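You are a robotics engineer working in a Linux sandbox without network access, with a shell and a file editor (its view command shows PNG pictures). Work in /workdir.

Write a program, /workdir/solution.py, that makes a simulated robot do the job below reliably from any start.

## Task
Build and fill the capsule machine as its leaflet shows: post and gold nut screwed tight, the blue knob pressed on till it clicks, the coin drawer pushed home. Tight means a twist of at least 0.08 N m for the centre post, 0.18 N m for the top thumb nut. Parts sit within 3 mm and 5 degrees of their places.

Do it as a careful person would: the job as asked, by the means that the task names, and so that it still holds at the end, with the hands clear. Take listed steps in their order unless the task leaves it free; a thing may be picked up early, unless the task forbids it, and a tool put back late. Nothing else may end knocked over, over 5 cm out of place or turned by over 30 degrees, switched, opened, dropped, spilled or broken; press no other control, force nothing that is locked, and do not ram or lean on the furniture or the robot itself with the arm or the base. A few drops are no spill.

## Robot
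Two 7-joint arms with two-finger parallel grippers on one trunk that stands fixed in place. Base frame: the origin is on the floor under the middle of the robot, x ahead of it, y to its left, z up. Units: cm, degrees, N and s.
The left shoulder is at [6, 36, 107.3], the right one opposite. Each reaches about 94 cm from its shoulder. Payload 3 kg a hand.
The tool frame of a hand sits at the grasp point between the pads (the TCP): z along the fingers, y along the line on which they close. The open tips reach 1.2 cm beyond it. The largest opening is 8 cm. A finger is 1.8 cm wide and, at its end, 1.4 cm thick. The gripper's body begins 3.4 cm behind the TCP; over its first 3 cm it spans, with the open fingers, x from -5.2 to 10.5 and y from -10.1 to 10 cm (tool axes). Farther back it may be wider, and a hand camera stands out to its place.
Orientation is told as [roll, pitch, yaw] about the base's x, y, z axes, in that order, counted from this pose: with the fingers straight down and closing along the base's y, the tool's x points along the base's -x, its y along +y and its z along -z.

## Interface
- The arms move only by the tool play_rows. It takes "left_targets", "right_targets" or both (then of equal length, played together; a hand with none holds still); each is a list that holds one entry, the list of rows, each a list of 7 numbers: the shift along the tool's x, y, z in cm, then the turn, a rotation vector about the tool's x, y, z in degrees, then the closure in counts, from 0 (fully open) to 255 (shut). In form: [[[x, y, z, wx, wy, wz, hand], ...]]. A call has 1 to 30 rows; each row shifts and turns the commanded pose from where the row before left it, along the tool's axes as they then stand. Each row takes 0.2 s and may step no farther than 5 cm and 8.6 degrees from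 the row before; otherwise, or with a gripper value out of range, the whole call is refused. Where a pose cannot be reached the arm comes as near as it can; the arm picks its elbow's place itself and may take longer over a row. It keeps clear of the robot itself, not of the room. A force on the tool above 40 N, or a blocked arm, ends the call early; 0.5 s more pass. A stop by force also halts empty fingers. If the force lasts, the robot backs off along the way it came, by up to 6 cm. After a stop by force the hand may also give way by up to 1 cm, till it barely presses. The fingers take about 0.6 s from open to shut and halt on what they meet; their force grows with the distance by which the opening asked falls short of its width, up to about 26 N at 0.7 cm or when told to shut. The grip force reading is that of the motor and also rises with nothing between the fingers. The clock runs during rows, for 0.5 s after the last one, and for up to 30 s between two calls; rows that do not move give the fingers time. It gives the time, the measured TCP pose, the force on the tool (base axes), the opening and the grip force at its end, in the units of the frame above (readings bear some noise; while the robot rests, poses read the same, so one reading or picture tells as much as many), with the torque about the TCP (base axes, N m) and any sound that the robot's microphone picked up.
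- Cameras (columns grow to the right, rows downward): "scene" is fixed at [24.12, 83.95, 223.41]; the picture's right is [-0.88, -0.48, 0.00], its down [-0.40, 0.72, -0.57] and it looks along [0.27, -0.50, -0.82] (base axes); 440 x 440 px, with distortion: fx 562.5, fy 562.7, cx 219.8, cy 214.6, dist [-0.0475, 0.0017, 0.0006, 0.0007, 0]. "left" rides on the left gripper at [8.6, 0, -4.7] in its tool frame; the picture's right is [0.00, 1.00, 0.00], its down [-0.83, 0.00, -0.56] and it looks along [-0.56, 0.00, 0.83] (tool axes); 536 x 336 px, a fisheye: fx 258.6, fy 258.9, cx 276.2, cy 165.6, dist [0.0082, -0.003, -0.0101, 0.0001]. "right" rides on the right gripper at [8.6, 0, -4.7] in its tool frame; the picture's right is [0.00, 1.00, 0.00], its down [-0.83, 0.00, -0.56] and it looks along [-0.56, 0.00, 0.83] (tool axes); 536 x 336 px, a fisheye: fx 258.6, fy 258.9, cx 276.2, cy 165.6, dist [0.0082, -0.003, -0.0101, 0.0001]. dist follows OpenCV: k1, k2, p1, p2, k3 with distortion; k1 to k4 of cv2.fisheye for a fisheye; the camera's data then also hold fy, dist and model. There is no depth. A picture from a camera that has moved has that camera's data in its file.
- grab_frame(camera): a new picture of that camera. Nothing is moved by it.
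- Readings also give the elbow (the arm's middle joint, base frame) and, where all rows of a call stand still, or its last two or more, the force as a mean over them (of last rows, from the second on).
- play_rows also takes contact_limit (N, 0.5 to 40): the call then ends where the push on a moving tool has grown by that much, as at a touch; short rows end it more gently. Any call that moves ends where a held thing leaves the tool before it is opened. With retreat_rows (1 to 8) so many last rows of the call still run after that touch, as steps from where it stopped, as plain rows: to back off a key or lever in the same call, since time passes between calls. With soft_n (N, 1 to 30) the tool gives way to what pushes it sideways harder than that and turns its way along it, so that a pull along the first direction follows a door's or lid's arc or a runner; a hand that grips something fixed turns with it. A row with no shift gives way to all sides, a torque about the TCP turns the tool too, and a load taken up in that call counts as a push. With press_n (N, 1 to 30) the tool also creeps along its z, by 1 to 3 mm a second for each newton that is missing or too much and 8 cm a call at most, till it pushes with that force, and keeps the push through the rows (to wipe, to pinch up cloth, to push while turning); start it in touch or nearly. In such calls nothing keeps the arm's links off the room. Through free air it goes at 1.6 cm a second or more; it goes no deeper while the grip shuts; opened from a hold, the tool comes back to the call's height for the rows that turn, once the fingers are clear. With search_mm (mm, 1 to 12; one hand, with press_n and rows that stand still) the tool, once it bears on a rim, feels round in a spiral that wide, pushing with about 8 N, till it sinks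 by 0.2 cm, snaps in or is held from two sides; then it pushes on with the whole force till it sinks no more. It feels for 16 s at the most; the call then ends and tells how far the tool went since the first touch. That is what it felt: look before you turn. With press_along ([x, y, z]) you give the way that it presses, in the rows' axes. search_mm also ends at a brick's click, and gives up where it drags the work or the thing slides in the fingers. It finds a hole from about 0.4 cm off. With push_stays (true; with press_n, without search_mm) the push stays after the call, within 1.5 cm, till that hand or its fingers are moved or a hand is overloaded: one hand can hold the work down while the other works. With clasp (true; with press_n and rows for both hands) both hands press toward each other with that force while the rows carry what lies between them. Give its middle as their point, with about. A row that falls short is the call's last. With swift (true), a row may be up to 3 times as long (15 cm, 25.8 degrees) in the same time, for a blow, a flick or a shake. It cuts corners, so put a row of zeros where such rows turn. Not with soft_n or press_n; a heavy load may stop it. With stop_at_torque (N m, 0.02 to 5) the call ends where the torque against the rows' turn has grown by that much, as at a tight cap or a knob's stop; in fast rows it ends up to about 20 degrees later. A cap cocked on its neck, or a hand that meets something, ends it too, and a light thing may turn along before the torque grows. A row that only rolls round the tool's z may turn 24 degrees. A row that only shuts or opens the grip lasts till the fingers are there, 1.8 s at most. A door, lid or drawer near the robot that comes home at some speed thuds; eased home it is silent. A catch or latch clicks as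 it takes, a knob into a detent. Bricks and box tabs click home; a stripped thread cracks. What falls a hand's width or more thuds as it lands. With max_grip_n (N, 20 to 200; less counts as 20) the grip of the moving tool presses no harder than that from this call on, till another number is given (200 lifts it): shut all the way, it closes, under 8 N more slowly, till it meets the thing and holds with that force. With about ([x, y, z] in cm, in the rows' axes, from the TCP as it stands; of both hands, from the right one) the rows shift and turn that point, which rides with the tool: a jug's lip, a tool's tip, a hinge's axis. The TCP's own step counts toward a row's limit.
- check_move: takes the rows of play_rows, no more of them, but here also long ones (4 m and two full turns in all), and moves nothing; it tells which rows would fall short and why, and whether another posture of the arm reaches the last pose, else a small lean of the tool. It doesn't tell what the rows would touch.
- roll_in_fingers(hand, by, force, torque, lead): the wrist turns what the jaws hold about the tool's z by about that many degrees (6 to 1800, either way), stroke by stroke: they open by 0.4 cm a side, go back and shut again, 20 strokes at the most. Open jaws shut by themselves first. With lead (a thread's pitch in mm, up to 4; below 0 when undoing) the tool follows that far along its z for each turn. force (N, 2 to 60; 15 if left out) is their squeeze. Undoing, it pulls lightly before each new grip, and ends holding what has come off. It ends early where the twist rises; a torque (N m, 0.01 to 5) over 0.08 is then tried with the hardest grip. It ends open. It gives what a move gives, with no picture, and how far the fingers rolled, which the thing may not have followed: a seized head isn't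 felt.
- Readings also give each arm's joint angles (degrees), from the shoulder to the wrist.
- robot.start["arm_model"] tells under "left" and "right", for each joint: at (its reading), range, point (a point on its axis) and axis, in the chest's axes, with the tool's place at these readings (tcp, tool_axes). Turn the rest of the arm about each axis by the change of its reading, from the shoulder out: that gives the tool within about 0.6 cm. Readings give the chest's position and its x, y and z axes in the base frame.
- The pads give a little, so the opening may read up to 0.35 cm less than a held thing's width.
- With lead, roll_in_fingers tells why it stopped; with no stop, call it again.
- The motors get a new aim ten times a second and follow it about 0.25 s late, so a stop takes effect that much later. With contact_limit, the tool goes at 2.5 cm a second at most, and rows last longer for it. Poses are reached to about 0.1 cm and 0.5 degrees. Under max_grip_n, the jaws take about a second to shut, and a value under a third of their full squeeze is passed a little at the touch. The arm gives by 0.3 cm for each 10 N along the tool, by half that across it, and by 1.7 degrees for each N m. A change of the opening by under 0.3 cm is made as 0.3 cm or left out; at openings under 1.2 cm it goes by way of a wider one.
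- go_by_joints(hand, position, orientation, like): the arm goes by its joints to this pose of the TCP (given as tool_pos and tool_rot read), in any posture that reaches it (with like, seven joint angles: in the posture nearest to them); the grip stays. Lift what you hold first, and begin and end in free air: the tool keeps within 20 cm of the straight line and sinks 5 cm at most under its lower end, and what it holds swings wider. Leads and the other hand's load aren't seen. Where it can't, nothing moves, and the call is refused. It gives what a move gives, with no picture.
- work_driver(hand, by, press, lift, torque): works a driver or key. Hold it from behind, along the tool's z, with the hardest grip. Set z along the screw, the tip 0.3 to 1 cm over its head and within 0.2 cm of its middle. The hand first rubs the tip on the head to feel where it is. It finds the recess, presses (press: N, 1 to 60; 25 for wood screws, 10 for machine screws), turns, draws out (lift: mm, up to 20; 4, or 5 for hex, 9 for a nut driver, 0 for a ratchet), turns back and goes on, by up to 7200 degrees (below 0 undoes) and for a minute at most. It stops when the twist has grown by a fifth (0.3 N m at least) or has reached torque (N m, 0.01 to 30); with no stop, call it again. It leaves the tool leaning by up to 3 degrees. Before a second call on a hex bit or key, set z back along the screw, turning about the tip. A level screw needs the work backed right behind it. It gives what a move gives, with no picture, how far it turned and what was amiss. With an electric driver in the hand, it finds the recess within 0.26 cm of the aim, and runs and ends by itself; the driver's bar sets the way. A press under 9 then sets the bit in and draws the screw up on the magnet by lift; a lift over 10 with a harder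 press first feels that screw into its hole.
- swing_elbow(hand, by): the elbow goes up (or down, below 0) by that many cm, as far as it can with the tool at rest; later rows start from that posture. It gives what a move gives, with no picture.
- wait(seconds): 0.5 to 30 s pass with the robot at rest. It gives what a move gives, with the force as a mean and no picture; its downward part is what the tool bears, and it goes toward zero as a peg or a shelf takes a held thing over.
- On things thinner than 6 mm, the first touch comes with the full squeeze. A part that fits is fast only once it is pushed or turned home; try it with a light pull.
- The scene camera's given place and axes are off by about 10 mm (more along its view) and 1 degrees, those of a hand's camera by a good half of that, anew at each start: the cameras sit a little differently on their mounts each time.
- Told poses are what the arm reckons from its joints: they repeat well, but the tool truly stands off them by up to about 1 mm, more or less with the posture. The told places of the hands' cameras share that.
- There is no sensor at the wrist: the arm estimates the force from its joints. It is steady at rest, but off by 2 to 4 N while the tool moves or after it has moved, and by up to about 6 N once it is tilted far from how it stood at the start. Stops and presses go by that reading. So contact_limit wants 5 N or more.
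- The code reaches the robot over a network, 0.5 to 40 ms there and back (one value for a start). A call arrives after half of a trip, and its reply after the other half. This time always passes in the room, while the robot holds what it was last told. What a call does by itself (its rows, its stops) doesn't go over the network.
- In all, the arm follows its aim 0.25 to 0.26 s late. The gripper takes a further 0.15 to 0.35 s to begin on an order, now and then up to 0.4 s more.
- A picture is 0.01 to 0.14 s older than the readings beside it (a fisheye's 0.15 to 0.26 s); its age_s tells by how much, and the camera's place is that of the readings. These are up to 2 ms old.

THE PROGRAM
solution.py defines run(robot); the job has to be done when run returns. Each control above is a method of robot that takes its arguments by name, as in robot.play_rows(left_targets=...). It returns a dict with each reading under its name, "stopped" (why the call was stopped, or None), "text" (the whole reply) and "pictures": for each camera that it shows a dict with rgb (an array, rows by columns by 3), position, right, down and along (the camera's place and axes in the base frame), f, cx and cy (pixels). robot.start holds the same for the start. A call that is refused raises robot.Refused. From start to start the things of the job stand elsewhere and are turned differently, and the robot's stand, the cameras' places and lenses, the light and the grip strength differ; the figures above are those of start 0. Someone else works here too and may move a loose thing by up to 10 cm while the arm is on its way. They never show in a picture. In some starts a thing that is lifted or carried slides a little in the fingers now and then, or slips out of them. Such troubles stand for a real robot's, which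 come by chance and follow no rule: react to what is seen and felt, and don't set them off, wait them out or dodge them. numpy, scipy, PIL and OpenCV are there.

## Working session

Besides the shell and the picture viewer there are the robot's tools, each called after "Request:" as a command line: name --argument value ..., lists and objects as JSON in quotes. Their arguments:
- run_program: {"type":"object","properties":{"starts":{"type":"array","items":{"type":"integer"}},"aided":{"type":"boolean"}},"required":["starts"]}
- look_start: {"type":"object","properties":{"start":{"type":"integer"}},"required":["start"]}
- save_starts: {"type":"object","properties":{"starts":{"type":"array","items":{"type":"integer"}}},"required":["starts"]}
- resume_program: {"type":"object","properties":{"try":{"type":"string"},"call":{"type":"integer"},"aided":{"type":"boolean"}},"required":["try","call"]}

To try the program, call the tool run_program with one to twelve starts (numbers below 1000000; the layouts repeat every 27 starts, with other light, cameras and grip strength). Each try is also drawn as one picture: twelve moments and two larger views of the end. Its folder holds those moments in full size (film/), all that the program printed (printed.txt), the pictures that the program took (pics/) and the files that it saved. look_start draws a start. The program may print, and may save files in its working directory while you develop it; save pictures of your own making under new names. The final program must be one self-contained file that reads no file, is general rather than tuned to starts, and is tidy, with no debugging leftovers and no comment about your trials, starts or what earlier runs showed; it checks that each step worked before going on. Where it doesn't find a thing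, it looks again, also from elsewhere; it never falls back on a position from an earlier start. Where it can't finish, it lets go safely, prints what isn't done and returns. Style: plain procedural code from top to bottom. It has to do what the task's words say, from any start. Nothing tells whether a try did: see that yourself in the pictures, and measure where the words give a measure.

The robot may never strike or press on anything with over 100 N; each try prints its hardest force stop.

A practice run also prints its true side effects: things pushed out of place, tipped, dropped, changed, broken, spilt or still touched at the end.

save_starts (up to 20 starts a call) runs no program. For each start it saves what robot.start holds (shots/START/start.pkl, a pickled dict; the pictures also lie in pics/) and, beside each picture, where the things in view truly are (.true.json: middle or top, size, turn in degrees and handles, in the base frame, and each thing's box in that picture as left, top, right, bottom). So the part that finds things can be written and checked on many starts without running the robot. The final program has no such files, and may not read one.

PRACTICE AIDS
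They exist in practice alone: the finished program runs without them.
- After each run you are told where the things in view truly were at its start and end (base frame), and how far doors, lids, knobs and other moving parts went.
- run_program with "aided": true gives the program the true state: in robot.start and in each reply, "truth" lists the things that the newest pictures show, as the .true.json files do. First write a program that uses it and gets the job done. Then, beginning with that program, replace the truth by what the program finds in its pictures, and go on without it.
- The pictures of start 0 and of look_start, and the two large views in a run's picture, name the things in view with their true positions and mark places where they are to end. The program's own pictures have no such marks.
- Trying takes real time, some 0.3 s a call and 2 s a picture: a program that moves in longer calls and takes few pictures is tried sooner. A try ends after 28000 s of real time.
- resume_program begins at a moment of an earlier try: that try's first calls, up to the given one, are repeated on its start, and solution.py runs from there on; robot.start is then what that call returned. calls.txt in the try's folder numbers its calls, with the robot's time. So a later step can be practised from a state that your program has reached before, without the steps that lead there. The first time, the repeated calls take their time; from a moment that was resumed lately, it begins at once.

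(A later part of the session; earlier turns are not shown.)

```bash
cd /workdir; cat src/60_table.py; cat dev/hooks.py dev/lib.py dev/l.sh dev/ed.py
```

```text
# ---------------------------------------------------------------- keeping track of the table

LOOKOUTS = [{'right': [(80, -20), (64, -20)], 'left': [(80, 14), (78, 30), (64, 22)]},
            {'right': [(72, -6), (74, -32), (58, -12)], 'left': [(60, 8), (73, 20), (84, 25), (70, 38)]}]


def first(kind):
    return next(t for t in THINGS if t['kind'] == kind)


def all_but(thing=None):
    """Everything else that may show in a picture."""
    return without(THINGS, thing) + [placed(t, *pose(hand)) for hand, t in HELD.items() if t is not thing]


def view_from(robot, hand, p, R):
    make_room(robot, hand)
    travel(robot, hand, p, R)
    return look(robot, hand)


def views_from_above(robot, hand, spots):
    places = [np.array([x, y, TABLE + (31 if hand in HELD else 22)]) for x, y in spots]
    return [view_from(robot, hand, p, hand_axes(heading(p - SHOULDER[hand]) + 180, -35)) for p in places]


def seek(thing, views, others):
    """Where the views show things like this one. One that fell may lie on its side, or on the machine."""
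    kind = thing['kind']
    if not thing['fell']:
        return find_all(kind, views, others, thing['parts'])
    found = find_fallen(kind, views, others) if kind in SMALL else []
    if kind not in SMALL or kind == 'post':
        found = find_all(kind, views, others, thing['parts']) or found
    if not found and kind in SEATS:
        fits = [fit_fallen({**on_machine(seat), 'p': on_machine(seat)['p'] + above * Z}, views, others)
                for seat in free_seats(kind) for above in (0, 0.7)]
        found = sorted((t for t in fits if t['support'] > 0.6), key=lambda t: -t['support'])[:1]
    return found


def take_stock(views):
    """Finds lost things in the views. The nut looks like a capsule's cup, but for its stronger colour."""
    for kinds in ['base'], ['lid'], ['wheel'], ['drawer'], ['knob'], ['holder'], ['post'], ['capsule', 'nut'], ['tube']:
        wanted = [t for kind in kinds for t in LOST if t['kind'] == kind]
        others = all_but()
        found = seek(wanted[0], views, others)[:len(wanted)] if wanted else []
        if len(found) == len(wanted):
            if len(found) > 1:
                found.sort(key=lambda t: colour_strength(views, t, others))
            for thing, seen in zip(wanted, found):
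                thing.update(p=seen['p'], R=seen['R'], fell=lean(seen) > 10 or seen['p'][2] > TABLE + 1)
                LOST[:] = without(LOST, thing)
                THINGS.append(thing)


def look_around(robot):
    """Looks the table over from more and more places, till nothing is lost."""
    for i, spots in enumerate(LOOKOUTS[::-1] * 2):
        for thing in LOST:
            thing['fell'] = thing['fell'] or i > 1 and len(LOST) < 3
        if LOST:
            take_stock([view for hand in spots for view in views_from_above(robot, hand, spots[hand])])
    if LOST:
        raise Unfinished("can't find the " + ', '.join(t['kind'] for t in LOST))


def look_for_fallen(robot, hand, thing):
    """Seeks a part that the hand has dropped or left askew, first from a few places over where it was."""
    THINGS[:] = without(THINGS, thing)
    LOST.append({**thing, 'fell': True})
    rise(robot, hand, max(0, TABLE + 20 - pose(hand)[0][2]))
    x, y = np.clip(thing['p'][:2], [62, -26], [80, 30])
    take_stock(views_from_above(robot, hand, [(x + 3, y - 5), (x + 3, y + 5), (x - 6, y)]))
    look_around(robot)


def spot_base(views):
    """Roughly where the base is, as the best of single views shows it."""
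    found = [t for view in views for t in find_all('base', [view], [])]
    return max(found, key=lambda t: t['match'] + t['support'], default=None)


def views_of_base(robot, hand, base):
    views, shoulder = [], SHOULDER[hand]
    middle = base['p'] + base['R'] @ [-2, 0, 4]
    for yaw, tilt, away in (0, 20, 28), (75, 0, 24), (0, 0, 23), (-75, 0, 24), (-150, -35, 24):
        R = hand_axes(heading(middle - shoulder) + np.sign(shoulder[1]) * yaw, tilt)
        p = middle - R @ (LENS + away * LENS_AXES[:, 2])
        out = (p - shoulder) * (X + Y)
        p += max(0, TABLE + 18 - p[2]) * Z - max(0, np.linalg.norm(out) - 76) * unit(out)
        views.append(view_from(robot, hand, p, R))
    return views


def calibrate_hand(robot, hand, base):
    """Measures a hand's camera against the base; returns the base and that camera's views of the table."""
    for spots in LOOKOUTS * 2:
        base = base or spot_base(views_from_above(robot, hand, spots[hand]))
        if not base:
            continue
        MOUNT[hand] = np.zeros(6)
        views = views_of_base(robot, hand, base)
        front, back = spot_base(views[2:3]), spot_base(views[4:])
        base = back and {**back, 'p': (back['p'] + (front or back)['p']) / 2}
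        if base and (fitted := calibrate(base, views))['support'] > 0.6:
            views += views_from_above(robot, hand, LOOKOUTS[0][hand])
            base = calibrate(fitted, views, (5, 3, 2, 1.5, 1.5, 1.5))
            LEVEL[hand] = TABLE - base['p'][2]
            for item in [base, *views]:
                item['p'] = item['p'] + LEVEL[hand] * Z
            return base, views
    raise Unfinished("can't find the base")


def survey(robot):
    THINGS.clear()
    LOST.clear()
    base = spot_base([make_view(hand, robot.start['pictures'][hand], robot.start) for hand in SHOULDER])
    base, right = calibrate_hand(robot, 'right', base)
    base, left = calibrate_hand(robot, 'left', base)
    THINGS.append(base)
    LOST.extend(new_thing(kind, ZERO) for kind in [*SHAPES, 'capsule', 'capsule', 'capsule'] if kind != 'base')
    take_stock(right[4:] + left[4:])
    look_around(robot)
    CLUTTER.append(find_clutter(right + left, THINGS))


def refit(view, thing):
    """A thing as the view shows it near its known place, with how well its colour matches there."""
    others = all_but(thing)
    fitted = {**fit(thing, [view], others, reaches=(8, 6, 4, 2.5, 1.5, 1.5)), 'match': 1}
    if thing['kind'] == 'tube':
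        contrast = rim_contrast(view, fitted, others)
        if len(contrast) > 45:
            fitted['match'] = fitted['support'] = np.median(contrast.mean(1)) / 4.5
    elif thing['kind'] != 'post' and thing['p'][2] < TABLE + 3.9:
        counts = colour_counts(view, fitted, open_pixels(view, others)) + 30
        fitted['match'] = counts[0] / counts[1]
    return fitted


def lose(thing):
    THINGS[:] = without(THINGS, thing)
    LOST.append(thing)


def locate(robot, view, target):
    """Corrects the target's place by a view, and seeks whatever has left its place near it.

    Returns False if anything has been moved, so that the plan no longer holds."""
    before = target['p']
    for thing in [t for t in THINGS if np.linalg.norm(t['p'] - before) < 20]:
        fitted = refit(view, thing)
        if thing is target:
            gone = fitted['support'] < 0.4 or fitted['match'] + fitted['support'] < 1
        else:
            gone = fitted['support'] < 0.3 and fitted['match'] < 0.45
        if gone:
            lose(thing)
        elif thing is target:
            thing.update(p=fitted['p'], R=fitted['R'])
    if not LOST:
        return np.linalg.norm(target['p'] - before) < 0.8
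    if not any(thing['fell'] for thing in LOST):
        take_stock([view])
    if LOST:
        rise(robot, view['hand'], max(0, TABLE + 25 - view['p'][2]))
        take_stock([look(robot, view['hand']), view])
        look_around(robot)
    return False




# ================================================================ DEV HOOKS
import pickle, copy, time, traceback
np.set_printoptions(precision=2, suppress=True, linewidth=200)
_LOG = open('log.txt', 'w'); _N = [0]; _CALLS = [0]; _TRUTH = {}; _DEPTH = [0]
_KIND = {'capsule machine base': 'base', 'capsule wheel': 'wheel', 'ring capsule': 'capsule', 'hopper tube': 'tube', 'hopper lid': 'lid', 'coin drawer': 'drawer', 'centre post': 'post', 'top thumb nut': 'nut', 'turn knob': 'knob', 'post holder': 'holder'}
_MID = {'base': (-3.15, 0, 4.78), 'wheel': (0, 0, 1.25), 'capsule': (0, 0, 1.73), 'tube': (0, 0, 3.6), 'lid': (0, 0, 1.95), 'drawer': (0, 0, 0.92), 'post': (0, 0, 4.45), 'nut': (0, 0, 0.9), 'knob': (0, 0, 0.9), 'holder': (0, 0, 1)}
def _log(*a):
    print('%6.1f #%d' % (NOW.get('t', 0), _CALLS[0]), *a, file=_LOG, flush=True)
def _err(t):
    c = [u for u in _TRUTH.get('l') or [] if _KIND.get(u['name']) == t['kind']]
    if not c: return ''
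    mid = t['p'] + t['R'] @ _MID[t['kind']]
    u = min(c, key=lambda u: np.linalg.norm(mid - u['centre'])); per = SHAPES[t['kind']]['period']
    return 'err %s%s%s' % (mid - u['centre'], ' dyaw %.0f' % wrap(heading(t['R'][:, 0]) - u['yaw'] - 90, per) if per else '', ' tilt %.0f/%s' % (lean(t), u['tilt']) if u['tilt'] or lean(t) > 0.7 else '')
def _state():
    return copy.deepcopy(dict(MOUNT=MOUNT, LEVEL=LEVEL, BALANCE=BALANCE, CLOSURE=CLOSURE, HELD=HELD, THINGS=THINGS, LOST=LOST))
class _Robot:
    def __init__(s, r): s.r = r; s.start = r.start; s.Refused = r.Refused
    def __getattr__(s, name):
        def f(**k):
            _CALLS[0] += 1
            try: r = getattr(s.r, name)(**k)
            except s.Refused as e: _log('!! refused', name, str(e)[:200]); raise
            if name == 'grab_frame':
                _TRUTH['l'] = r.get('truth'); h = k['camera']; pic = dict(r['pictures'][h]); _N[0] += 1
                pic['rgb'] = cv2.imencode('.png', pic['rgb'])[1]
                pickle.dump((h, pic, {a: b for a, b in NOW.items() if a != 'pictures'}, r.get('truth'), _state()), open('v%03d.pkl' % _N[0], 'wb'))
                _log('   look', _N[0], h, pose(h)[0], *(['held', _err(placed(HELD[h], *pose(h)))] if h in HELD else []))
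            elif name == 'check_move':
                if 'every row is in reach' not in r['text']: _log('   check', r['text'][:200].replace('\n', ' | '))
            elif name != 'wait':
                h = k.get('hand') or ('left' if 'left_targets' in k else 'right')
                extra = [l[:110] for l in r['text'].split('\n') if not l.startswith(('t:', 'left_', 'right_', 'chest', 'stops so')) and 'joints allow' not in l]
                opts = {a: b for a, b in k.items() if 'targets' not in a and a not in ('hand', 'press_along')}
                if extra or opts or _TRUTH.get('verbose'): _log('   ', name[:4], h, opts, r[h + '_tool_pos'], 'F', r[h + '_ft_force'], 'M', r[h + '_moment'], 'w', r[h + '_width'], *extra)
            return r
        return f
def _wrap(name, show=None, before=None):
    g = globals().get(name)
    if not g: return
    def f(*a, **k):
        if before: before(*a, **k)
        t0 = time.process_time()
        try:
            r = g(*a, **k)
        except (Setback, Unfinished) as e:
            if not getattr(e, 'told', 0): _log('!!', type(e).__name__, 'in', name, e); e.told = 1
            raise
        if show: show(r, *a, cpu=time.process_time() - t0)
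        return r
    globals()[name] = f
def _step(name):
    def b(*a, **k):
        _log('==', name, *[x for x in a[1:] if isinstance(x, (str, int, float))])
        pickle.dump({**_state(), 'CLUTTER': CLUTTER}, open('state%d.pkl' % _CALLS[0], 'wb'))
    _wrap(name, before=b)
for _n in 'survey draw_base_near seat_part seat_capsule spin_post tighten_post screw_nut press_knob push_drawer look_around recover withdraw stand_aside'.split(): _step(_n)
_wrap('calibrate', lambda r, b, v, *a, cpu: _log('  calib', v[0]['hand'], '%.2f' % r['support'], _err(r), MOUNT[v[0]['hand']]))
_wrap('take_stock', lambda r, v, cpu: _log('  stock cpu %.1f' % cpu, 'LOST', [t['kind'] for t in LOST], [(t['kind'], t['p'][:2].round(1).tolist()) for t in THINGS]))
_wrap('refit', lambda r, v, t, cpu: _log('     refit', t['kind'], 'sup %.2f seen %d match %.2f' % (r['support'], r['seen'], r['match']), 'moved', r['p'] - t['p'], _err(r)) if t is _TRUTH.get('target') or r['match'] < 0.5 or t['kind'] == 'tube' else 0)
_wrap('locate', lambda r, *a, cpu: r or _log('  !locate False'), lambda robot, v, t: _TRUTH.update(target=t))
def _plan(r, robot, t, g, cpu):
    if not r: return _log('  !plan none', t['kind'], t['p'])
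    p, R = holding(r[1], t)
    _log('  plan', t['kind'], t['p'], r[0], 'yaw %.0f tilt %.0f room %.1f cpu %.1f' % (wrap(heading(R[:, 1]) - 90), np.degrees(np.arcsin(-R[2, 0])), r[1]['room'], cpu))
_wrap('plan_grip', _plan)
_wrap('take', lambda r, robot, t, h, *a, cpu: r and _log('  held w %.2f' % NOW[h + '_width'], 'seems', HELD[h]['seems off'], 'sup %.2f/%d' % _TRUTH['fit'], _err(placed(HELD[h], *pose(h)))))
_wrap('check_hold', lambda r, v, cpu: r or _log('  !slid', _err(placed(HELD[v['hand']], *pose(v['hand'])))))
_wrap('bring_over_seat', lambda r, robot, h, cpu: _log('  over seat', r['p'], 'yaw %.0f' % wrap(heading(pose(h)[1][:, 1]) - 90)))
_wrap('lower', lambda r, robot, h, s, *a, cpu: _log('  lowered; short', short_of(h, s)))
def _left(r, robot, h, seat, cpu):
    b = [u for u in _TRUTH.get('l') or [] if 'base' in u['name']]
    _log('  seated', seat['kind'], _err(on_machine(seat)), '| base', _err(first('base')))
_wrap('leave_seated', _left)
_wrap('twist_on_hand', lambda r, robot, h, cpu: _log('    twist %.3f' % r, 'yaw %.1f' % wrap(heading(pose(h)[1][:, 1]) - 90), 'w', NOW[h + '_width'], 'F', NOW[h + '_ft_force']))
_wrap('tighten_post', lambda r, robot, cpu: _log('  tight; base', _err(first('base'))))
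_wrap('screw_nut', lambda r, robot, cpu: _log('  nut at', seated('nut')['p'], _err(on_machine(seated('nut')))))
_wrap('sits', lambda r, v, s, cpu: r or _log('  !sits not', _err(on_machine(s))))
_wrap('fit', lambda r, *a, cpu: _TRUTH.update(fit=(r['support'], r['seen'])))
_wrap('wheel_askew', lambda r, v, cpu: _log('  askew %.1f sup %.2f' % (r, _TRUTH['fit'][0])))
_wrap('check_machine', lambda r, *a, cpu: _log('  machine' if r else '  !machine', 'sup %.2f/%d' % _TRUTH['fit']))
for _n in 'touch_down travel settle play grip_on_axle spin_down fetch reach_down shut_on attempt'.split(): _wrap(_n)
_run = run
STEPS[:] = [(n, globals()[f.__name__], *a) for n, f, *a in STEPS]
def run(robot):
    try:
        if 'RESUME' in globals():
            NOW.update(robot.start); st = pickle.load(open(RESUME, 'rb'))
            for k, v in st.items():
                if isinstance(v, dict): globals()[k].update(v)
                else: globals()[k][:] = v
            resumed(_Robot(robot))
        else:
            _run(_Robot(robot))
        _log('END')
    except Exception:
        _log('CRASH', traceback.format_exc()[-900:])
import glob,pickle,sys,time
exec(''.join(open(f).read() for f in sorted(glob.glob('/workdir/src/[0-9]*.py'))))
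np.set_printoptions(precision=2,suppress=True,linewidth=160)
def LV(path):
    pic,r,tr=pickle.load(open(path,'rb')); h='left' if path.split('/')[-1][0]=='l' else 'right'
    v=make_view(h,pic,r); v['truth']=tr; v['name']=path; return v
def views(s,run='015'): return [LV(f) for f in sorted(glob.glob(f'/workdir/runs/{run}_start{s}/[lr][0-9].pkl'))]
KIND={'capsule machine base':'base','capsule wheel':'wheel','ring capsule':'capsule','hopper tube':'tube','hopper lid':'lid','coin drawer':'drawer','centre post':'post','top thumb nut':'nut','turn knob':'knob','post holder':'holder'}
MID={'base':(-3.15,0,4.78),'wheel':(0,0,1.25),'capsule':(0,0,1.73),'tube':(0,0,3.6),'lid':(0,0,1.95),'drawer':(0,0,0.92),'post':(0,0,4.45),'nut':(0,0,0.9),'knob':(0,0,0.9),'holder':(0,0,1)}
def truth_things(lists,flat=True):
    seen={}
    for l in lists:
        for t in l or []:
            if t['name'] in KIND: seen[(t['name'],tuple(t['centre']))]=t
    out=[]
    for t in seen.values():
        k=KIND[t['name']];R=turn((t['yaw']+90)*Z);p=np.array(t['centre'])-R@MID[k]
        if flat: p[2]=74.5 if k=='post' else 74
        out.append(new_thing(k,p,R))
    return out
def draw(v,things,size=480,others=None,full=False,pad=10):
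    uv=np.vstack([project(v,outline(v,t,things if others is None else others)[0]) for t in things]+[np.zeros((0,2))])
    if full or not len(uv): c=np.array([268,168.]);s=size/536;H=int(336*s)
    else: c=(uv.min(0)+uv.max(0))/2;s=size/((uv.max(0)-uv.min(0)).max()+2*pad);H=size
    A=np.array([[-s,0,size/2+s*c[0]],[0,-s,H/2+s*c[1]]])
    im=cv2.warpAffine(v['rgb'],A,(size,H),flags=cv2.INTER_CUBIC).clip(0,255).astype(np.uint8)[...,::-1].copy()
    col=(255,0,255) if things and things[0]['kind']=='drawer' else (0,255,0)
    for q in uv@A[:,:2].T+A[:,2]: cv2.circle(im,tuple(np.round(q*16).astype(int)),16,col,-1,cv2.LINE_AA,4)
    return im
def sheet(ims,cols=4):
    ims=list(ims)
    H=max(i.shape[0] for i in ims);W=max(i.shape[1] for i in ims)
    ims=[cv2.copyMakeBorder(i,0,H-i.shape[0],0,W-i.shape[1],cv2.BORDER_CONSTANT) for i in ims]
    while len(ims)%cols: ims.append(ims[0]*0)
    cv2.imwrite('/workdir/pics/m.png',np.vstack([np.hstack(ims[i:i+cols]) for i in range(0,len(ims),cols)]))
def LD(run,n):
    h,pic,r,tr,st=pickle.load(open(f'/workdir/runs/{run}/v{n:03d}.pkl','rb'))
    for k,v in st.items():
        if isinstance(v,dict): globals()[k].clear();globals()[k].update(v)
        else: globals()[k][:]=v
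    NOW.update(r);pic['rgb']=cv2.imdecode(pic['rgb'],1)
    v=make_view(h,pic,r);v['truth']=tr;return v
def tr(v,k): return [(t['centre'],t['yaw'],t['tilt']) for t in v['truth'] if KIND.get(t['name'])==k]
#!/bin/sh
# l.sh run from-pattern lines width
/workdir/dev/lg.sh /workdir/runs/$1/log.txt ${4:-170} | grep -vE "look [0-9]+ (left|right) \[[^]]*\]$|== (look_around|recover)" | sed -n "/$2/,\$p" | head -${3:-40}
def sub(f,a,b,n=1):
    f='/workdir/src/'+f.replace('.py','')+'.py' if '/' not in f else f
    s=open(f).read(); assert a in s,(f,a); open(f,'w').write(s.replace(a,b) if n==0 else s.replace(a,b,n))
def setdef(f,name,text):
    import re
    f='/workdir/src/'+f.replace('.py','')+'.py'
    s=open(f).read(); i=s.index('def %s('%name); m=re.search(r'\n\n\n(?=\S)|\n*\Z',s[i:]); 
    rest=s[i+m.end():]
    open(f,'w').write(s[:i]+(text.strip('\n')+'\n\n\n' if text.strip() else '')+rest)
```

```bash
cd /workdir; cat src/70_handling.py
```

```text
# ---------------------------------------------------------------- taking parts and seating them

# The width that the jaws read on a part, the TCP's height on it, and the least height of the fingertips.
GRIPS = {'base': (1.19, 7.75, 0), 'wheel': (2.18, 0, 1.35), 'capsule': (2.64, 2.45, 1.0), 'post': (0.55, 8.1, 0),
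         'tube': (0.32, 6.6, 0), 'lid': (2.49, 3.55, 2.1), 'nut': (2.9, 0, 0.15), 'knob': (3.08, 0, 0.15),
         'drawer': (1.13, 0, 0.15)}
# A part's places on the machine, how far off them it is looked at on its way in, and how far short of them
# it may seem to be when it is in: about half of what it is short when it stands on a rim.
SEATS = {'wheel': ([(0, 0, 6.0)], 5 * Z, 0.45), 'capsule': ([(x, y, 6.4) for x, y in POCKETS], 3.8 * Z, 0.4),
         'post': ([(0, 0, 8.85)], 2 * Z, 0.35), 'tube': ([(0, 0, 6.0)], 13 * Z, 0.3),
         'lid': ([(0, 0, 12.45)], 6.5 * Z, 0.35), 'nut': ([(0, 0, 17.0)], 1.8 * Z, 0.22),
         'knob': ([(*PIN, 4.02)], 3.5 * Z, 0.45), 'drawer': ([(-10.42, -3.29, 0.36)], 7 * Z - 5.7 * X, 0.15)}
TILTS = (0, 10, -10, 20, -20, -30, -40, -45)
# The parts that may tip over, each with its width and the point at which it is gripped then.
SMALL = {'capsule': (2.64, 1.5 * Z), 'post': (1.55, 3 * Z), 'nut': (2.9, 0.9 * Z), 'knob': (3.08, 0.9 * Z),
         'drawer': (1.13, 0.9 * Z - 2.7 * X)}


def holds(kind):
    """Every way to hold a part, each as the part in the tool's frame."""
    width, height, floor = GRIPS[kind]
    for yaw in (0, 180) if kind == 'drawer' else range(0, max(SHAPES[kind]['period'], 1), 15):
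        for R in (hand_axes(yaw, tilt) for tilt in TILTS):
            walls = [side * 5.65 * R[:, 1] - 0.28 * R[:, 2] * (X + Y) for side in (1, -1)]
            for off in {'tube': walls, 'drawer': [-3 * X]}.get(kind, [ZERO]):
                p = off + max(height, floor + tip_drop(R)) * Z
                yield {**relative(new_thing(kind, ZERO), p, R), 'width': width}


def tipped_holds(thing):
    """Every way to hold a part that has tipped over, with the jaws closing along the axis that it tipped about."""
    width, middle = SMALL[thing['kind']]
    p, floor = thing['p'] + thing['R'] @ middle, surface(thing)[:, 2].min()
    for yaw in heading(thing['R'][:, 1]) + np.array([90, -90]):
        for R in (hand_axes(yaw, tilt) for tilt in (-50, -45, -35, -20, 0, 10, 20, 25, 35, 45)):
            yield {**relative(thing, np.r_[p[:2], max(p[2], floor + 0.15 + tip_drop(R))], R), 'width': width}


def is_tipped(thing):
    return thing['kind'] in SMALL and lean(thing) > 10


def holding(hold, thing, above=0):
    """The hand's pose that holds a thing in this way, so high above its place."""
    R = thing['R'] @ hold['R'].T
    return thing['p'] - R @ hold['p'] + above * Z, R


def alike(thing):
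    """The thing in every turn about its own axis that makes no difference."""
    period = 360 if 10 < lean(thing) < 170 else SHAPES[thing['kind']]['period'] or 15
    return [{**thing, 'R': thing['R'] @ turn(yaw * Z)} for yaw in range(0, 360, period)]


def ranked(hand, hold, places, room, points):
    """The places at which a hand can have a thing so held, with that much room between it and the open jaws."""
    costs = [awkwardness(hand, *holding(hold, t), hold['width'] + room, points, t) for t in places]
    return [(costs[i], places[i]) for i in np.argsort(costs) if costs[i] < np.inf]


def on_machine(seat):
    base = first('base')
    return placed(seat, base['p'], base['R'])


def free_seats(kind):
    taken = [part['p'] for part in first('base')['parts'] if part['kind'] == kind]
    return [new_thing(kind, p) for p in SEATS[kind][0] if all(np.linalg.norm(q - p) > 1 for q in taken)]


def way_to(hand, start, goal, above):
    """A rough path by which to ask whether the arm can get from one pose down to another."""
    z = max(start[0][2], goal[0][2] + above)
    return [(np.r_[start[0][:2], z], start[1]), (np.r_[goal[0][:2], z], goal[1]), goal]


def grip_options(thing, goals):
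    """Ways to take a thing and put it at one of the goals, the best first. In a tight corner the jaws open
    less, or they stand off to one side of a squat thing and sweep it to their middle as they shut."""
    points, options = obstacles(thing), []
    styles = [(2.0, 0), (1.0, 0)] + [(4.8, 1.9), (4.8, -1.9)] * (thing['kind'] in ('nut', 'knob', 'capsule'))
    for room, sweep in styles:
        for hand in free_hands():
            for hold in tipped_holds(thing) if is_tipped(thing) else holds(thing['kind']):
                grip = {**hold, 'p': hold['p'] + sweep * Y, 'sweep': sweep, 'room': room}
                picks = ranked(hand, grip, alike(thing), room, points)[:4]
                ends = ranked(hand, hold, goals, 0.8, points)[:2] if picks and goals else [(0, None)]
                options += [(a + b + abs(room - 2) / 2, hand, grip, pick, end and holding(hold, end))
                            for a, pick in picks for b, end in ends]
        options.sort(key=lambda option: option[0])
        if options and options[0][0] < 1.5:
            break
    return options


def plan_grip(robot, thing, goals):
    """The hand and the grip of the best of those ways that the arm can follow."""
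    for _, hand, grip, pick, goal in grip_options(thing, goals)[:60]:
        make_room(robot, hand)
        start = holding(grip, pick)
        if can_follow(robot, hand, way_to(hand, pose(hand), start, 7) + way_to(hand, start, goal, 7)):
            thing['R'] = pick['R']
            return hand, grip
    return None


def reach_down(robot, hand, p, R):
    """Lowers open jaws round a thing."""
    settle(robot, hand, p + 3.5 * Z, R)
    if move(robot, hand, p, R, step=0.5, contact_limit=8) and pose(hand)[0][2] > p[2] + 0.25:
        raise Setback('the open fingers met something')
    settle(robot, hand, p, R)


def shut_on(robot, hand, width, thing):
    """Shuts the jaws on a part of that width. If they don't find it, the thing has to be sought again."""
    set_opening(robot, hand, 0)
    if abs(NOW[hand + '_width'] - width) > 0.25:
        set_opening(robot, hand, max(width, NOW[hand + '_width']) + 1)
        lose(thing)
        raise Setback('the fingers did not close on it as they should')


def take(robot, thing, hand, grip):
    """Grips a thing where it stands. Returns False if things have been moved, so that a new plan is needed."""
    set_opening(robot, hand, grip['width'] + grip['room'])
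    if not locate(robot, view_from(robot, hand, *holding(grip, thing, 7)), thing):
        return False
    reach_down(robot, hand, *holding(grip, thing))
    shut_on(robot, hand, grip['width'], thing)
    THINGS[:] = without(THINGS, thing)
    p, R = pose(hand)
    held = HELD[hand] = {**relative(thing, p, R), 'width': NOW[hand + '_width']}
    held['p'][1] = grip['p'][1] - grip['sweep']
    seen = fit(placed(held, p, R), [look(robot, hand)], all_but(held), shifts(0.06, X, Y, Z), (4, 2.5, 1.5, 1.5))
    held['seems off'] = relative(seen, p, R)['p'] - held['p']
    return True


def let_go(robot, hand, above=5):
    """Opens the jaws just enough and lifts them away; returns the thing as it was left."""
    held = HELD.pop(hand)
    thing = placed(held, *pose(hand))
    set_opening(robot, hand, held['width'] + 0.8)
    rise(robot, hand, above)
    return thing


def set_down(robot, hand):
    """Leaves what the hand holds on the table."""
    thing = let_go(robot, hand)
    if is_tipped(thing):
        return look_for_fallen(robot, hand, thing)
    THINGS.append({**thing, 'p': np.r_[thing['p'][:2], TABLE], 'R': turn(heading(thing['R'][:, 0]) * Z), 'fell': False})
    locate(robot, look(robot, hand), THINGS[-1])


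def free_spots(thing):
    """For each pitch at which a thing may be let go, from upright on: the thing at a clear place for either hand.
    Up to 30 degrees it drops on to its underside; one that lay upside down is first put on its side."""
    points = obstacles(thing)
    points = points[points[:, 2] < TABLE + 3, :2]
    spots = [np.array([x, y, TABLE]) for x in range(62, 76, 2) for y in range(-26, 28, 2)]
    room = {tuple(p): min(np.linalg.norm(points - p[:2], axis=1).min(), 11) for p in spots}
    spots.sort(key=lambda p: -room[tuple(p)] + 0.03 * np.linalg.norm(p - [68, np.copysign(18, p[1]), TABLE]))
    spots = [p for side in (1, -1) for p in [q for q in spots if q[1] * side > 0][:2]]
    pitches = [0, 10, 20, 30, 90, 100, 110] if thing['kind'] in SMALL else [0]
    return [[resting(thing['kind'], p, yaw, pitch) for p in spots for yaw in range(0, 360, 15)] for pitch in pitches]


def stand_aside(robot, hand):
    """Puts what the hand holds at a clear place on the table, as upright as the hand can."""
    held, points = HELD[hand], obstacles()
    make_room(robot, hand)
    for spots in free_spots(held):
        for _, spot in ranked(hand, held, spots, 0.8, points)[:12]:
            if can_follow(robot, hand, way_to(hand, pose(hand), holding(held, spot), 3)):
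                travel(robot, hand, *holding(held, spot, 3))
                check_hold(look(robot, hand))
                touch_down(robot, hand, surface(placed(held, *pose(hand)))[:, 2].min() - TABLE)
                return set_down(robot, hand)
    raise Setback('there is no place to put it down')


def start_over(robot, hand, why):
    """Puts the part down, so that the next try begins with a fresh grip."""
    stand_aside(robot, hand)
    raise Setback(why)


def fetch(robot, kind):
    """Returns a hand that holds the part. One that has tipped over, or that can't be taken where it stands in a
    way that lets it be seated, is first stood elsewhere; the post would not stand, and is seated as it comes."""
    for _ in range(9):
        for hand in HELD:
            if HELD[hand]['kind'] == kind:
                return hand
        seats = [t for seat in free_seats(kind) for t in alike(on_machine(seat))]
        things = sorted((t for t in THINGS if t['kind'] == kind), key=lambda t: (not t['fell'], t['p'][0]))
        ready = [t for t in things if kind == 'post' or not is_tipped(t) and t['fell'] == things[0]['fell']]
        thing, plan = next(((t, plan) for t in ready if (plan := plan_grip(robot, t, seats))), (things[0], None))
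        if plan:
            take(robot, thing, *plan)
            continue
        plan = next((plan for spots in free_spots(thing) if (plan := plan_grip(robot, thing, spots))), None)
        if not plan:
            lose(thing)
            raise Setback(f"can't get at the {kind}")
        if take(robot, thing, *plan):
            stand_aside(robot, plan[0])
    raise Setback('it was never where it had been seen')


def check_hold(view):
    """Compares the hold with how it looked at first; corrects it and returns False if the part has slid."""
    held, (p, R) = HELD[view['hand']], pose(view['hand'])
    thing = placed({**held, 'p': held['p'] + held['seems off']}, p, R)
    fits = [fit({**thing, 'p': thing['p'] - drop * Z}, [view], all_but(held), shifts(0.1, Z) + shifts(0.02, X, Y), (2.5, 1.5, 1.5))
            for drop in (0, 0.2, 0.4, 0.6, 0.8, -0.2, -0.4)]
    best = max(fits, key=lambda t: t['support'] + 0.15 * (t is fits[0]))
    slide = best['p'][2] - thing['p'][2]
    if abs(slide) < 0.12 or best['support'] < 0.5:
        return True
    held['p'] = held['p'] + slide * R[2]
    return False


def has_swung(view):
    """Whether the drawer, which is held by its end, hangs down from the fingers; if so, corrects the hold."""
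    held, (p, R) = HELD[view['hand']], pose(view['hand'])
    thing, free = placed(held, p, R), open_pixels(view, [])
    swings = [shifted(thing, np.r_[-drop * Z, pitch * thing['R'][:, 1]], p) for pitch in range(0, 110, 4) for drop in (0, 0.4, 0.8, 1.2)]
    best = max(swings, key=lambda t: colour_match([view], t, [free]))
    if lean(best) < 6:
        return False
    held.update(relative(best, p, R))
    return True


def bring_over_seat(robot, hand):
    """Carries the part to just off its seat, by what the camera shows of both; returns that seat."""
    kind, base = HELD[hand]['kind'], first('base')
    off = SEATS[kind][1]
    places = [t for seat in free_seats(kind) for t in alike(on_machine(seat))]
    now = wrist_turn(hand, *pose(hand))
    options = ranked(hand, HELD[hand], places, 0.8, obstacles())
    options.sort(key=lambda o: o[0] + 0.002 * abs(wrist_turn(hand, *holding(HELD[hand], o[1])) - now))
    make_room(robot, hand)
    for _, place in options[:20]:
        if can_follow(robot, hand, way_to(hand, pose(hand), holding(HELD[hand], place), off[2])):
            break
    else:
        start_over(robot, hand, "the hand can't take it to its seat")
    seat = relative(place, base['p'], base['R'])
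    stop = {**seat, 'p': seat['p'] + off}
    view = view_from(robot, hand, *holding(HELD[hand], on_machine(stop)))
    if kind == 'drawer' and has_swung(view):
        start_over(robot, hand, 'it swung down in the fingers')
    check_hold(view)
    if not locate(robot, view, base):
        raise Setback('things have been moved')
    settle(robot, hand, *holding(HELD[hand], on_machine(stop)), 0.06)
    return seat


def press(robot, hand, force, way=-Z, **options):
    return play(robot, hand, [np.zeros(6)] * 5, press_n=force, press_along=(way @ pose(hand)[1]).tolist(), **options)


def short_of(hand, seat):
    """From the held part to its seat."""
    return on_machine(seat)['p'] - placed(HELD[hand], *pose(hand))['p']


def check_machine(view, motions):
    """Makes sure that the machine still stands where it stood."""
    base = first('base')
    fitted = fit(base, [view], all_but(base), motions, (4, 2.5, 1.5))
    return fitted['support'] > 0.3 or fitted['seen'] < 40


def touch_down(robot, hand, depth):
    """Lowers the hand by about that much, till what it holds bears on something."""
    z = pose(hand)[0][2] - depth
    for beyond, step in (0.2, 0.4), (1.0, 0.15):
        if move(robot, hand, np.r_[pose(hand)[0][:2], z - beyond], step=step, contact_limit=6):
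            return
    raise Setback('there was nothing to bear it')


def lower(robot, hand, seat):
    """Lowers the held part on to its seat, and feels for the way in where it meets a rim."""
    slack = SEATS[seat['kind']][2]
    for _ in range(3):
        touch_down(robot, hand, -short_of(hand, seat)[2])
        view = look(robot, hand)
        if not check_machine(view, shifts(0.2, X, Y) + shifts(0.03, Z)):
            raise Setback('the machine has been moved')
        if abs(short_of(hand, seat)[2]) > slack and check_hold(view) and short_of(hand, seat)[2] < 0:
            press(robot, hand, 6, search_mm=3)
        if np.linalg.norm(short_of(hand, seat)[:2]) > 0.55:
            break
        if -slack < short_of(hand, seat)[2] < 0.5:
            return
    rise(robot, hand, SEATS[seat['kind']][1][2])
    start_over(robot, hand, 'it would not go down on to its seat')


def sits(view, seat):
    """Whether the view shows a part on that seat."""
    base = first('base')
    fitted = fit({**base, 'parts': base['parts'] + [seat]}, [view], all_but(base))
    if fitted['support'] > 0.6:
        base.update(p=fitted['p'], R=fitted['R'])
    part = fit(on_machine(seat), [view], all_but(), shifts(0.1, X, Y) + shifts(0.03, Z), (4, 2.5, 1.5, 1.5))
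    return part['support'] > 0.45 and np.linalg.norm(part['p'] - on_machine(seat)['p']) < 0.45


def leave_seated(robot, hand, seat):
    """Lets the part go, and returns a view that shows it on its seat."""
    part = let_go(robot, hand)
    for _ in range(2):
        view = look(robot, hand)
        if sits(view, seat):
            first('base')['parts'].append(seat)
            return view
        rise(robot, hand, 4)
    look_for_fallen(robot, hand, part)
    raise Setback('it does not sit where it should')


def seat_part(robot, kind):
    hand = fetch(robot, kind)
    seat = bring_over_seat(robot, hand)
    lower(robot, hand, seat)
    leave_seated(robot, hand, seat)
```

```bash
cd /workdir; cat src/80_steps.py; cat /tmp/a.py
```

```text
# ---------------------------------------------------------------- the steps

def seated(kind):
    return next((part for part in first('base')['parts'] if part['kind'] == kind), None)


def place_cost(base, shift, points):
    """How badly the base would stand: out of the arms' reach, in the way to the nut, or close to other things."""
    p, nut = base['p'] + shift, first('nut')['p']
    right, left, far = (np.linalg.norm((q - SHOULDER[hand])[:2]) for q, hand in ((p, 'right'), (p, 'left'), (nut, 'left')))
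    to_nut, gap = (distance(q, p, base['R'], bulk(base)) for q in (nut[None], points))
    return (2 * max(0, right - 78) + 0.5 * max(0, left - 83) + max(0, np.clip(5 + 1.2 * (far - 82), 6, 11.5) - to_nut)
            + 10 * max(0, 1.3 - gap) + 0.3 * np.linalg.norm(shift) + 2 * max(0, 69 - p[0]))


def draw_base_near(robot):
    """Moves the base by a few cm if the arms need that to work on it and behind it."""
    for _ in range(4):
        base = first('base')
        points = obstacles(base)
        points = points[np.linalg.norm(points - base['p'], axis=1) < 24]
        shift = min((r * turn(a * Z) @ X for r in range(8) for a in range(0, 360, 15)), key=lambda s: place_cost(base, s, points))
        if place_cost(base, shift, points) > place_cost(base, ZERO, points) - 1:
            return
        plan = plan_grip(robot, base, [{**base, 'p': base['p'] + shift}])
        if not plan:
            return
        if take(robot, base, *plan):
            hand = plan[0]
            p, R = pose(hand)
            rise(robot, hand, 0.6)
            move(robot, hand, p + shift + 0.6 * Z, R, step=0.5)
            move(robot, hand, p + shift, R, step=0.3)
            set_down(robot, hand)


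def seat_wheel(robot):
    draw_base_near(robot)
    seat_part(robot, 'wheel')


def wheel_askew(view):
    """By how much the wheel's pockets are turned from standing square to the base."""
    base, wheel = first('base'), seated('wheel')
    rest = {**base, 'parts': without(base['parts'], wheel)}
    fitted = fit(on_machine(wheel), [view], [rest], turns(4, Z) + shifts(0.05, X, Y))
    return wrap(heading(fitted['R'][:, 0]) - heading(base['R'][:, 0]), 90) if fitted['support'] > 0.45 else 0


def seat_capsule(robot):
    """Puts a capsule in a pocket. If that has turned the wheel, it turns the wheel back by this capsule."""
    hand = fetch(robot, 'capsule')
    seat = bring_over_seat(robot, hand)
    lower(robot, hand, seat)
    (p, R), width = pose(hand), HELD[hand]['width']
    view = leave_seated(robot, hand, seat)
    for _ in range(3):
        askew, axle = wheel_askew(view), first('base')['p']
        if abs(askew) < 2.2:
            return
        move(robot, hand, p, R, step=0.5, contact_limit=8)
        set_opening(robot, hand, 0)
        p = axle + turn(-(askew + np.sign(askew)) * Z) @ (p - axle)
        move(robot, hand, p, R, step=0.1)
        set_opening(robot, hand, width + 0.8)
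        rise(robot, hand, 5)
        view = look(robot, hand)


def grip_on_axle(robot, kind, width, height, tilts, sweep):
    """Brings open jaws round the post or the nut, with room to turn them clockwise by sweep. Returns the hand."""
    for _ in range(5):
        base, part, options = first('base'), seated(kind), []
        rest = {**base, 'parts': [t for t in base['parts'] if t['kind'] not in (kind, 'post')]}
        points = np.vstack([obstacles(base), surface(rest)])
        for hand in SHOULDER:
            for tilt in tilts:
                hold = relative(new_thing(kind, ZERO), height * Z, hand_axes(0, tilt))
                for place in alike(on_machine(part)):
                    start = holding(hold, place)
                    poses = [start, (start[0], turn(-sweep * Z) @ start[1])]
                    cost = sum(awkwardness(hand, p, R, width + 1.5, points, place) for p, R in poses)
                    options.append((cost + 0.002 * abs(wrist_turn(hand, *start) - wrist_turn(hand, *pose(hand))), hand, poses))
        for cost, hand, poses in sorted(options, key=lambda option: option[0])[:30]:
            make_room(robot, hand)
            if cost < np.inf and can_follow(robot, hand, way_to(hand, pose(hand), poses[0], 7) + poses[1:]):
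                break
        else:
            raise Setback('no hand can get at it')
        p, R = poses[0]
        set_opening(robot, hand, width + 1.5)
        if locate(robot, view_from(robot, hand, p + 4 * Z, R), base):
            reach_down(robot, hand, np.r_[base['p'][:2], p[2]], R)
            return hand
    raise Setback('the machine would not stay in its place')


def spin_down(robot, hand, most, force, torque):
    """Screws what is between the jaws down; returns whether it took up that torque."""
    rolled, tight = 0, False
    for _ in range(10):
        stopped = call(robot, 'roll_in_fingers', hand=hand, by=min(most - rolled, 1800), force=force, torque=torque, lead=1)
        CLOSURE[hand] = int(255 * (1 - NOW[hand + '_width'] / 8))
        rolled += NOW['fingers rolled']
        tight = 'torque asked for' in (stopped or '')
        if stopped or rolled > most - 10:
            break
    rise(robot, hand, 4)
    return tight


def twist_on_hand(robot, hand):
    readings = []
    for _ in range(3):
        call(robot, 'wait', seconds=0.5)
        readings.append(NOW[hand + '_moment'][2])
    return np.mean(readings)


def spin_post(robot):
    spin_down(robot, grip_on_axle(robot, 'post', 0.55, 7.15, [0], 0), 1400, 15, 0.05)
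    seated('post')['p'][2] = 8.55


def tighten_post(robot):
    """The post's thin end slips in the jaws, so the last turn is given on its sleeve. It is tight when the
    heavy base begins to turn along, or when the sleeve keeps slipping under a firm twist."""
    GRIPS['base'] = (1.55, 11.8, 0)
    draw_base_near(robot)
    hand = grip_on_axle(robot, 'post', 1.55, 3.25, [-40, -45], 30)
    base, (p, R), firm = first('base'), pose(hand), 0
    for _ in range(16):
        shut_on(robot, hand, 1.55, base)
        before = refit(look(robot, hand), base)['R'][:, 0]
        for _ in range(5):
            play(robot, hand, [np.r_[ZERO, -3 * pose(hand)[1][2]]] * 2)
            fitted = refit(look(robot, hand), base)
            along = wrap(heading(before) - heading(fitted['R'][:, 0]))
            if along > 1.5:
                break
        base.update(p=fitted['p'], R=fitted['R'])
        loaded = twist_on_hand(robot, hand)
        set_opening(robot, hand, 2.6)
        firm = firm + 1 if loaded - twist_on_hand(robot, hand) > 0.1 else 0
        if along > 1.5 or firm == 2:
            return rise(robot, hand, 8)
        move(robot, hand, np.r_[base['p'][:2], p[2]], R)
    raise Setback('it does not get tight')


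def screw_nut(robot):
    nut = seated('nut')
    for torque in 0.28, 0.28, 0.22:
        hand = grip_on_axle(robot, 'nut', 2.9, 1.2, [0], 0)
        tight = spin_down(robot, hand, 2700, 60, torque)
        view = look(robot, hand)
        locate(robot, view, first('base'))
        others = [t for t in with_parts(all_but()) if t['kind'] != 'nut']
        fits = [fit(on_machine(new_thing('nut', z * Z)), [view], [{**t, 'parts': []} for t in others], shifts(0.3, Z)) for z in (16.4, 17)]
        nut['p'] = (max(fits, key=lambda t: t['support'])['p'][2] - TABLE) * Z
        if tight and nut['p'][2] < 16.7:
            return
    raise Setback('it does not get tight')


def press_till_click(robot, hand):
    for force in 13, 18, 22, 26, 30:
        if not HEARD:
            press(robot, hand, force)
    call(robot, 'wait', seconds=0.5)


def press_knob(robot):
    """Presses the knob on as it is held, and, if that brings no click, again with the fingertips."""
    hand = fetch(robot, 'knob')
    seat = bring_over_seat(robot, hand)
    HEARD.clear()
    lower(robot, hand, seat)
    p, R = pose(hand)
    press_till_click(robot, hand)
    if HEARD:
        let_go(robot, hand)
        first('base')['parts'].append(seat)
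        return
    leave_seated(robot, hand, seat)
    set_opening(robot, hand, 0)
    for _ in range(2):
        if not HEARD:
            move(robot, hand, p + Z, R, step=0.4, contact_limit=6)
            press_till_click(robot, hand)
            rise(robot, hand, 3)
    if not HEARD:
        raise Unfinished('the knob does not click')


def push_drawer(robot):
    """Slides the drawer in till it meets its stop; on the way it makes sure that it isn't shoving the machine."""
    hand = fetch(robot, 'drawer')
    seat, way = free_seats('drawer')[0], first('base')['R'][:, 0]
    front, partway = ({**seat, 'p': seat['p'] - back * X} for back in (5.7, 3.6))
    if np.linalg.norm(np.cross(short_of(hand, seat), way)) > 0.5 or short_of(hand, seat) @ way > 4.8:
        bring_over_seat(robot, hand)
        stopped = move(robot, hand, *holding(HELD[hand], on_machine(front), 0.4), step=0.5, contact_limit=8)
        view = look(robot, hand)
        if has_swung(view) or stopped:
            rise(robot, hand, 2)
            start_over(robot, hand, 'it could not be brought in front of its slot')
        check_hold(view)
        settle(robot, hand, *holding(HELD[hand], on_machine(front), 0.1), 0.06)
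        move(robot, hand, *holding(HELD[hand], on_machine(partway), 0.1), step=0.3, contact_limit=9)
    way = first('base')['R'][:, 0]
    if check_machine(look(robot, hand), shifts(0.1, way) + shifts(0.03, Y, Z)):
        for limit in 7, 10:
            move(robot, hand, pose(hand)[0] + (short_of(hand, seat) @ way + 0.35) * way, step=0.3, contact_limit=limit)
            if short_of(hand, seat) @ way < -0.1:
                break
        if short_of(hand, seat) @ way < SEATS['drawer'][2]:
            leave_seated(robot, hand, seat)
            return
    move(robot, hand, *holding(HELD[hand], on_machine(front), 0.1), step=0.4)
    start_over(robot, hand, 'it would not go into its slot')


def recover(robot):
    """Gets the hands clear after a setback, and finds what has been lost."""
    dropped = {hand: placed(HELD.pop(hand), *pose(hand)) for hand in SHOULDER if has_slipped(hand)}
    for hand in SHOULDER:
        if hand not in HELD:
            set_opening(robot, hand, max(NOW[hand + '_width'], 1.5))
        if pose(hand)[0][2] < TABLE + 22:
            rise(robot, hand, min(12, TABLE + 24 - pose(hand)[0][2]))
            if LOST:
                take_stock([look(robot, hand)])
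    for hand, part in dropped.items():
        look_for_fallen(robot, hand, part)
    look_around(robot)


def attempt(robot, step, *arguments):
    for tries in range(8):
        try:
            if tries:
                recover(robot)
            return step(robot, *arguments)
        except (Setback, robot.Refused) as setback:
            reason = setback
    raise Unfinished(reason)


def withdraw(robot):
    """Puts down whatever is still held, and takes the hands clear."""
    for hand in SHOULDER:
        try:
            if hand in HELD and not has_slipped(hand):
                stand_aside(robot, hand)
            HELD.pop(hand, None)
            set_opening(robot, hand, max(NOW[hand + '_width'], 1.5))
            park(robot, hand)
        except (Setback, Unfinished, robot.Refused) as trouble:
            print(f'The {hand} hand could not be taken clear: {trouble}')


STEPS = [('look the table over', survey), ('put the wheel on the axle', seat_wheel),
         *[(f'put in capsule {n}', seat_capsule) for n in (1, 2, 3, 4)],
         ('put the post on the stud', seat_part, 'post'), ('screw the post down', spin_post),
         ('tighten the post', tighten_post), ('put the tube in', seat_part, 'tube'),
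         ('put the lid on', seat_part, 'lid'), ('put the nut on', seat_part, 'nut'), ('screw the nut tight', screw_nut),
         ('press the knob on', press_knob), ('push the drawer home', push_drawer)]


def run(robot):
    NOW.update(robot.start)
    for i, (_, step, *arguments) in enumerate(STEPS):
        try:
            attempt(robot, step, *arguments)
        except Unfinished as reason:
            print(f'Stopped: {reason}. Not done: ' + ', '.join(name for name, *_ in STEPS[i:]))
            break
    else:
        print('The machine is built and filled.')
    withdraw(robot)
exec(open('/workdir/dev/ba.py').read())
def old(run,n):
    v=LD(run,n)
    for t in with_parts(THINGS)+THINGS+LOST+list(HELD.values()): t.setdefault('fell',False)
    return v
for run,ns,kind in [('023_start7',[130,131],'knob'),('023_start40',[28,29,30],'capsule'),('023_start40',[27],'capsule'),('023_start4',[9,10,11,12,13,14,15],'nut')]:
    vs=[old(run,n) for n in ns]
    if kind=='nut': old(run,16); [v.update(p=v['p']+LEVEL['left']*Z) for v in vs]
    oth=[t for t in THINGS if t['kind']!=kind or kind=='capsule']; t0=time.time()
    f=find_fallen(kind,vs,oth); print(run,[(t['p'],lean(t),t['match'],t['support']) for t in f],tr(vs[0],kind),time.time()-t0)
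v=old('023_start33',85); print(has_swung(v),lean(placed(HELD['left'],*pose('left'))))
for s in (0,4,9,10,28,30,32):
    N=len(glob.glob(f'/workdir/runs/023_start{s}/v*.pkl'))
    for n in range(N-4,N):
        v=old(f'023_start{s}',n)
        if HELD and v['p'][2]>75: print(int(has_swung(v)),end='')
    print(end=' ')
```

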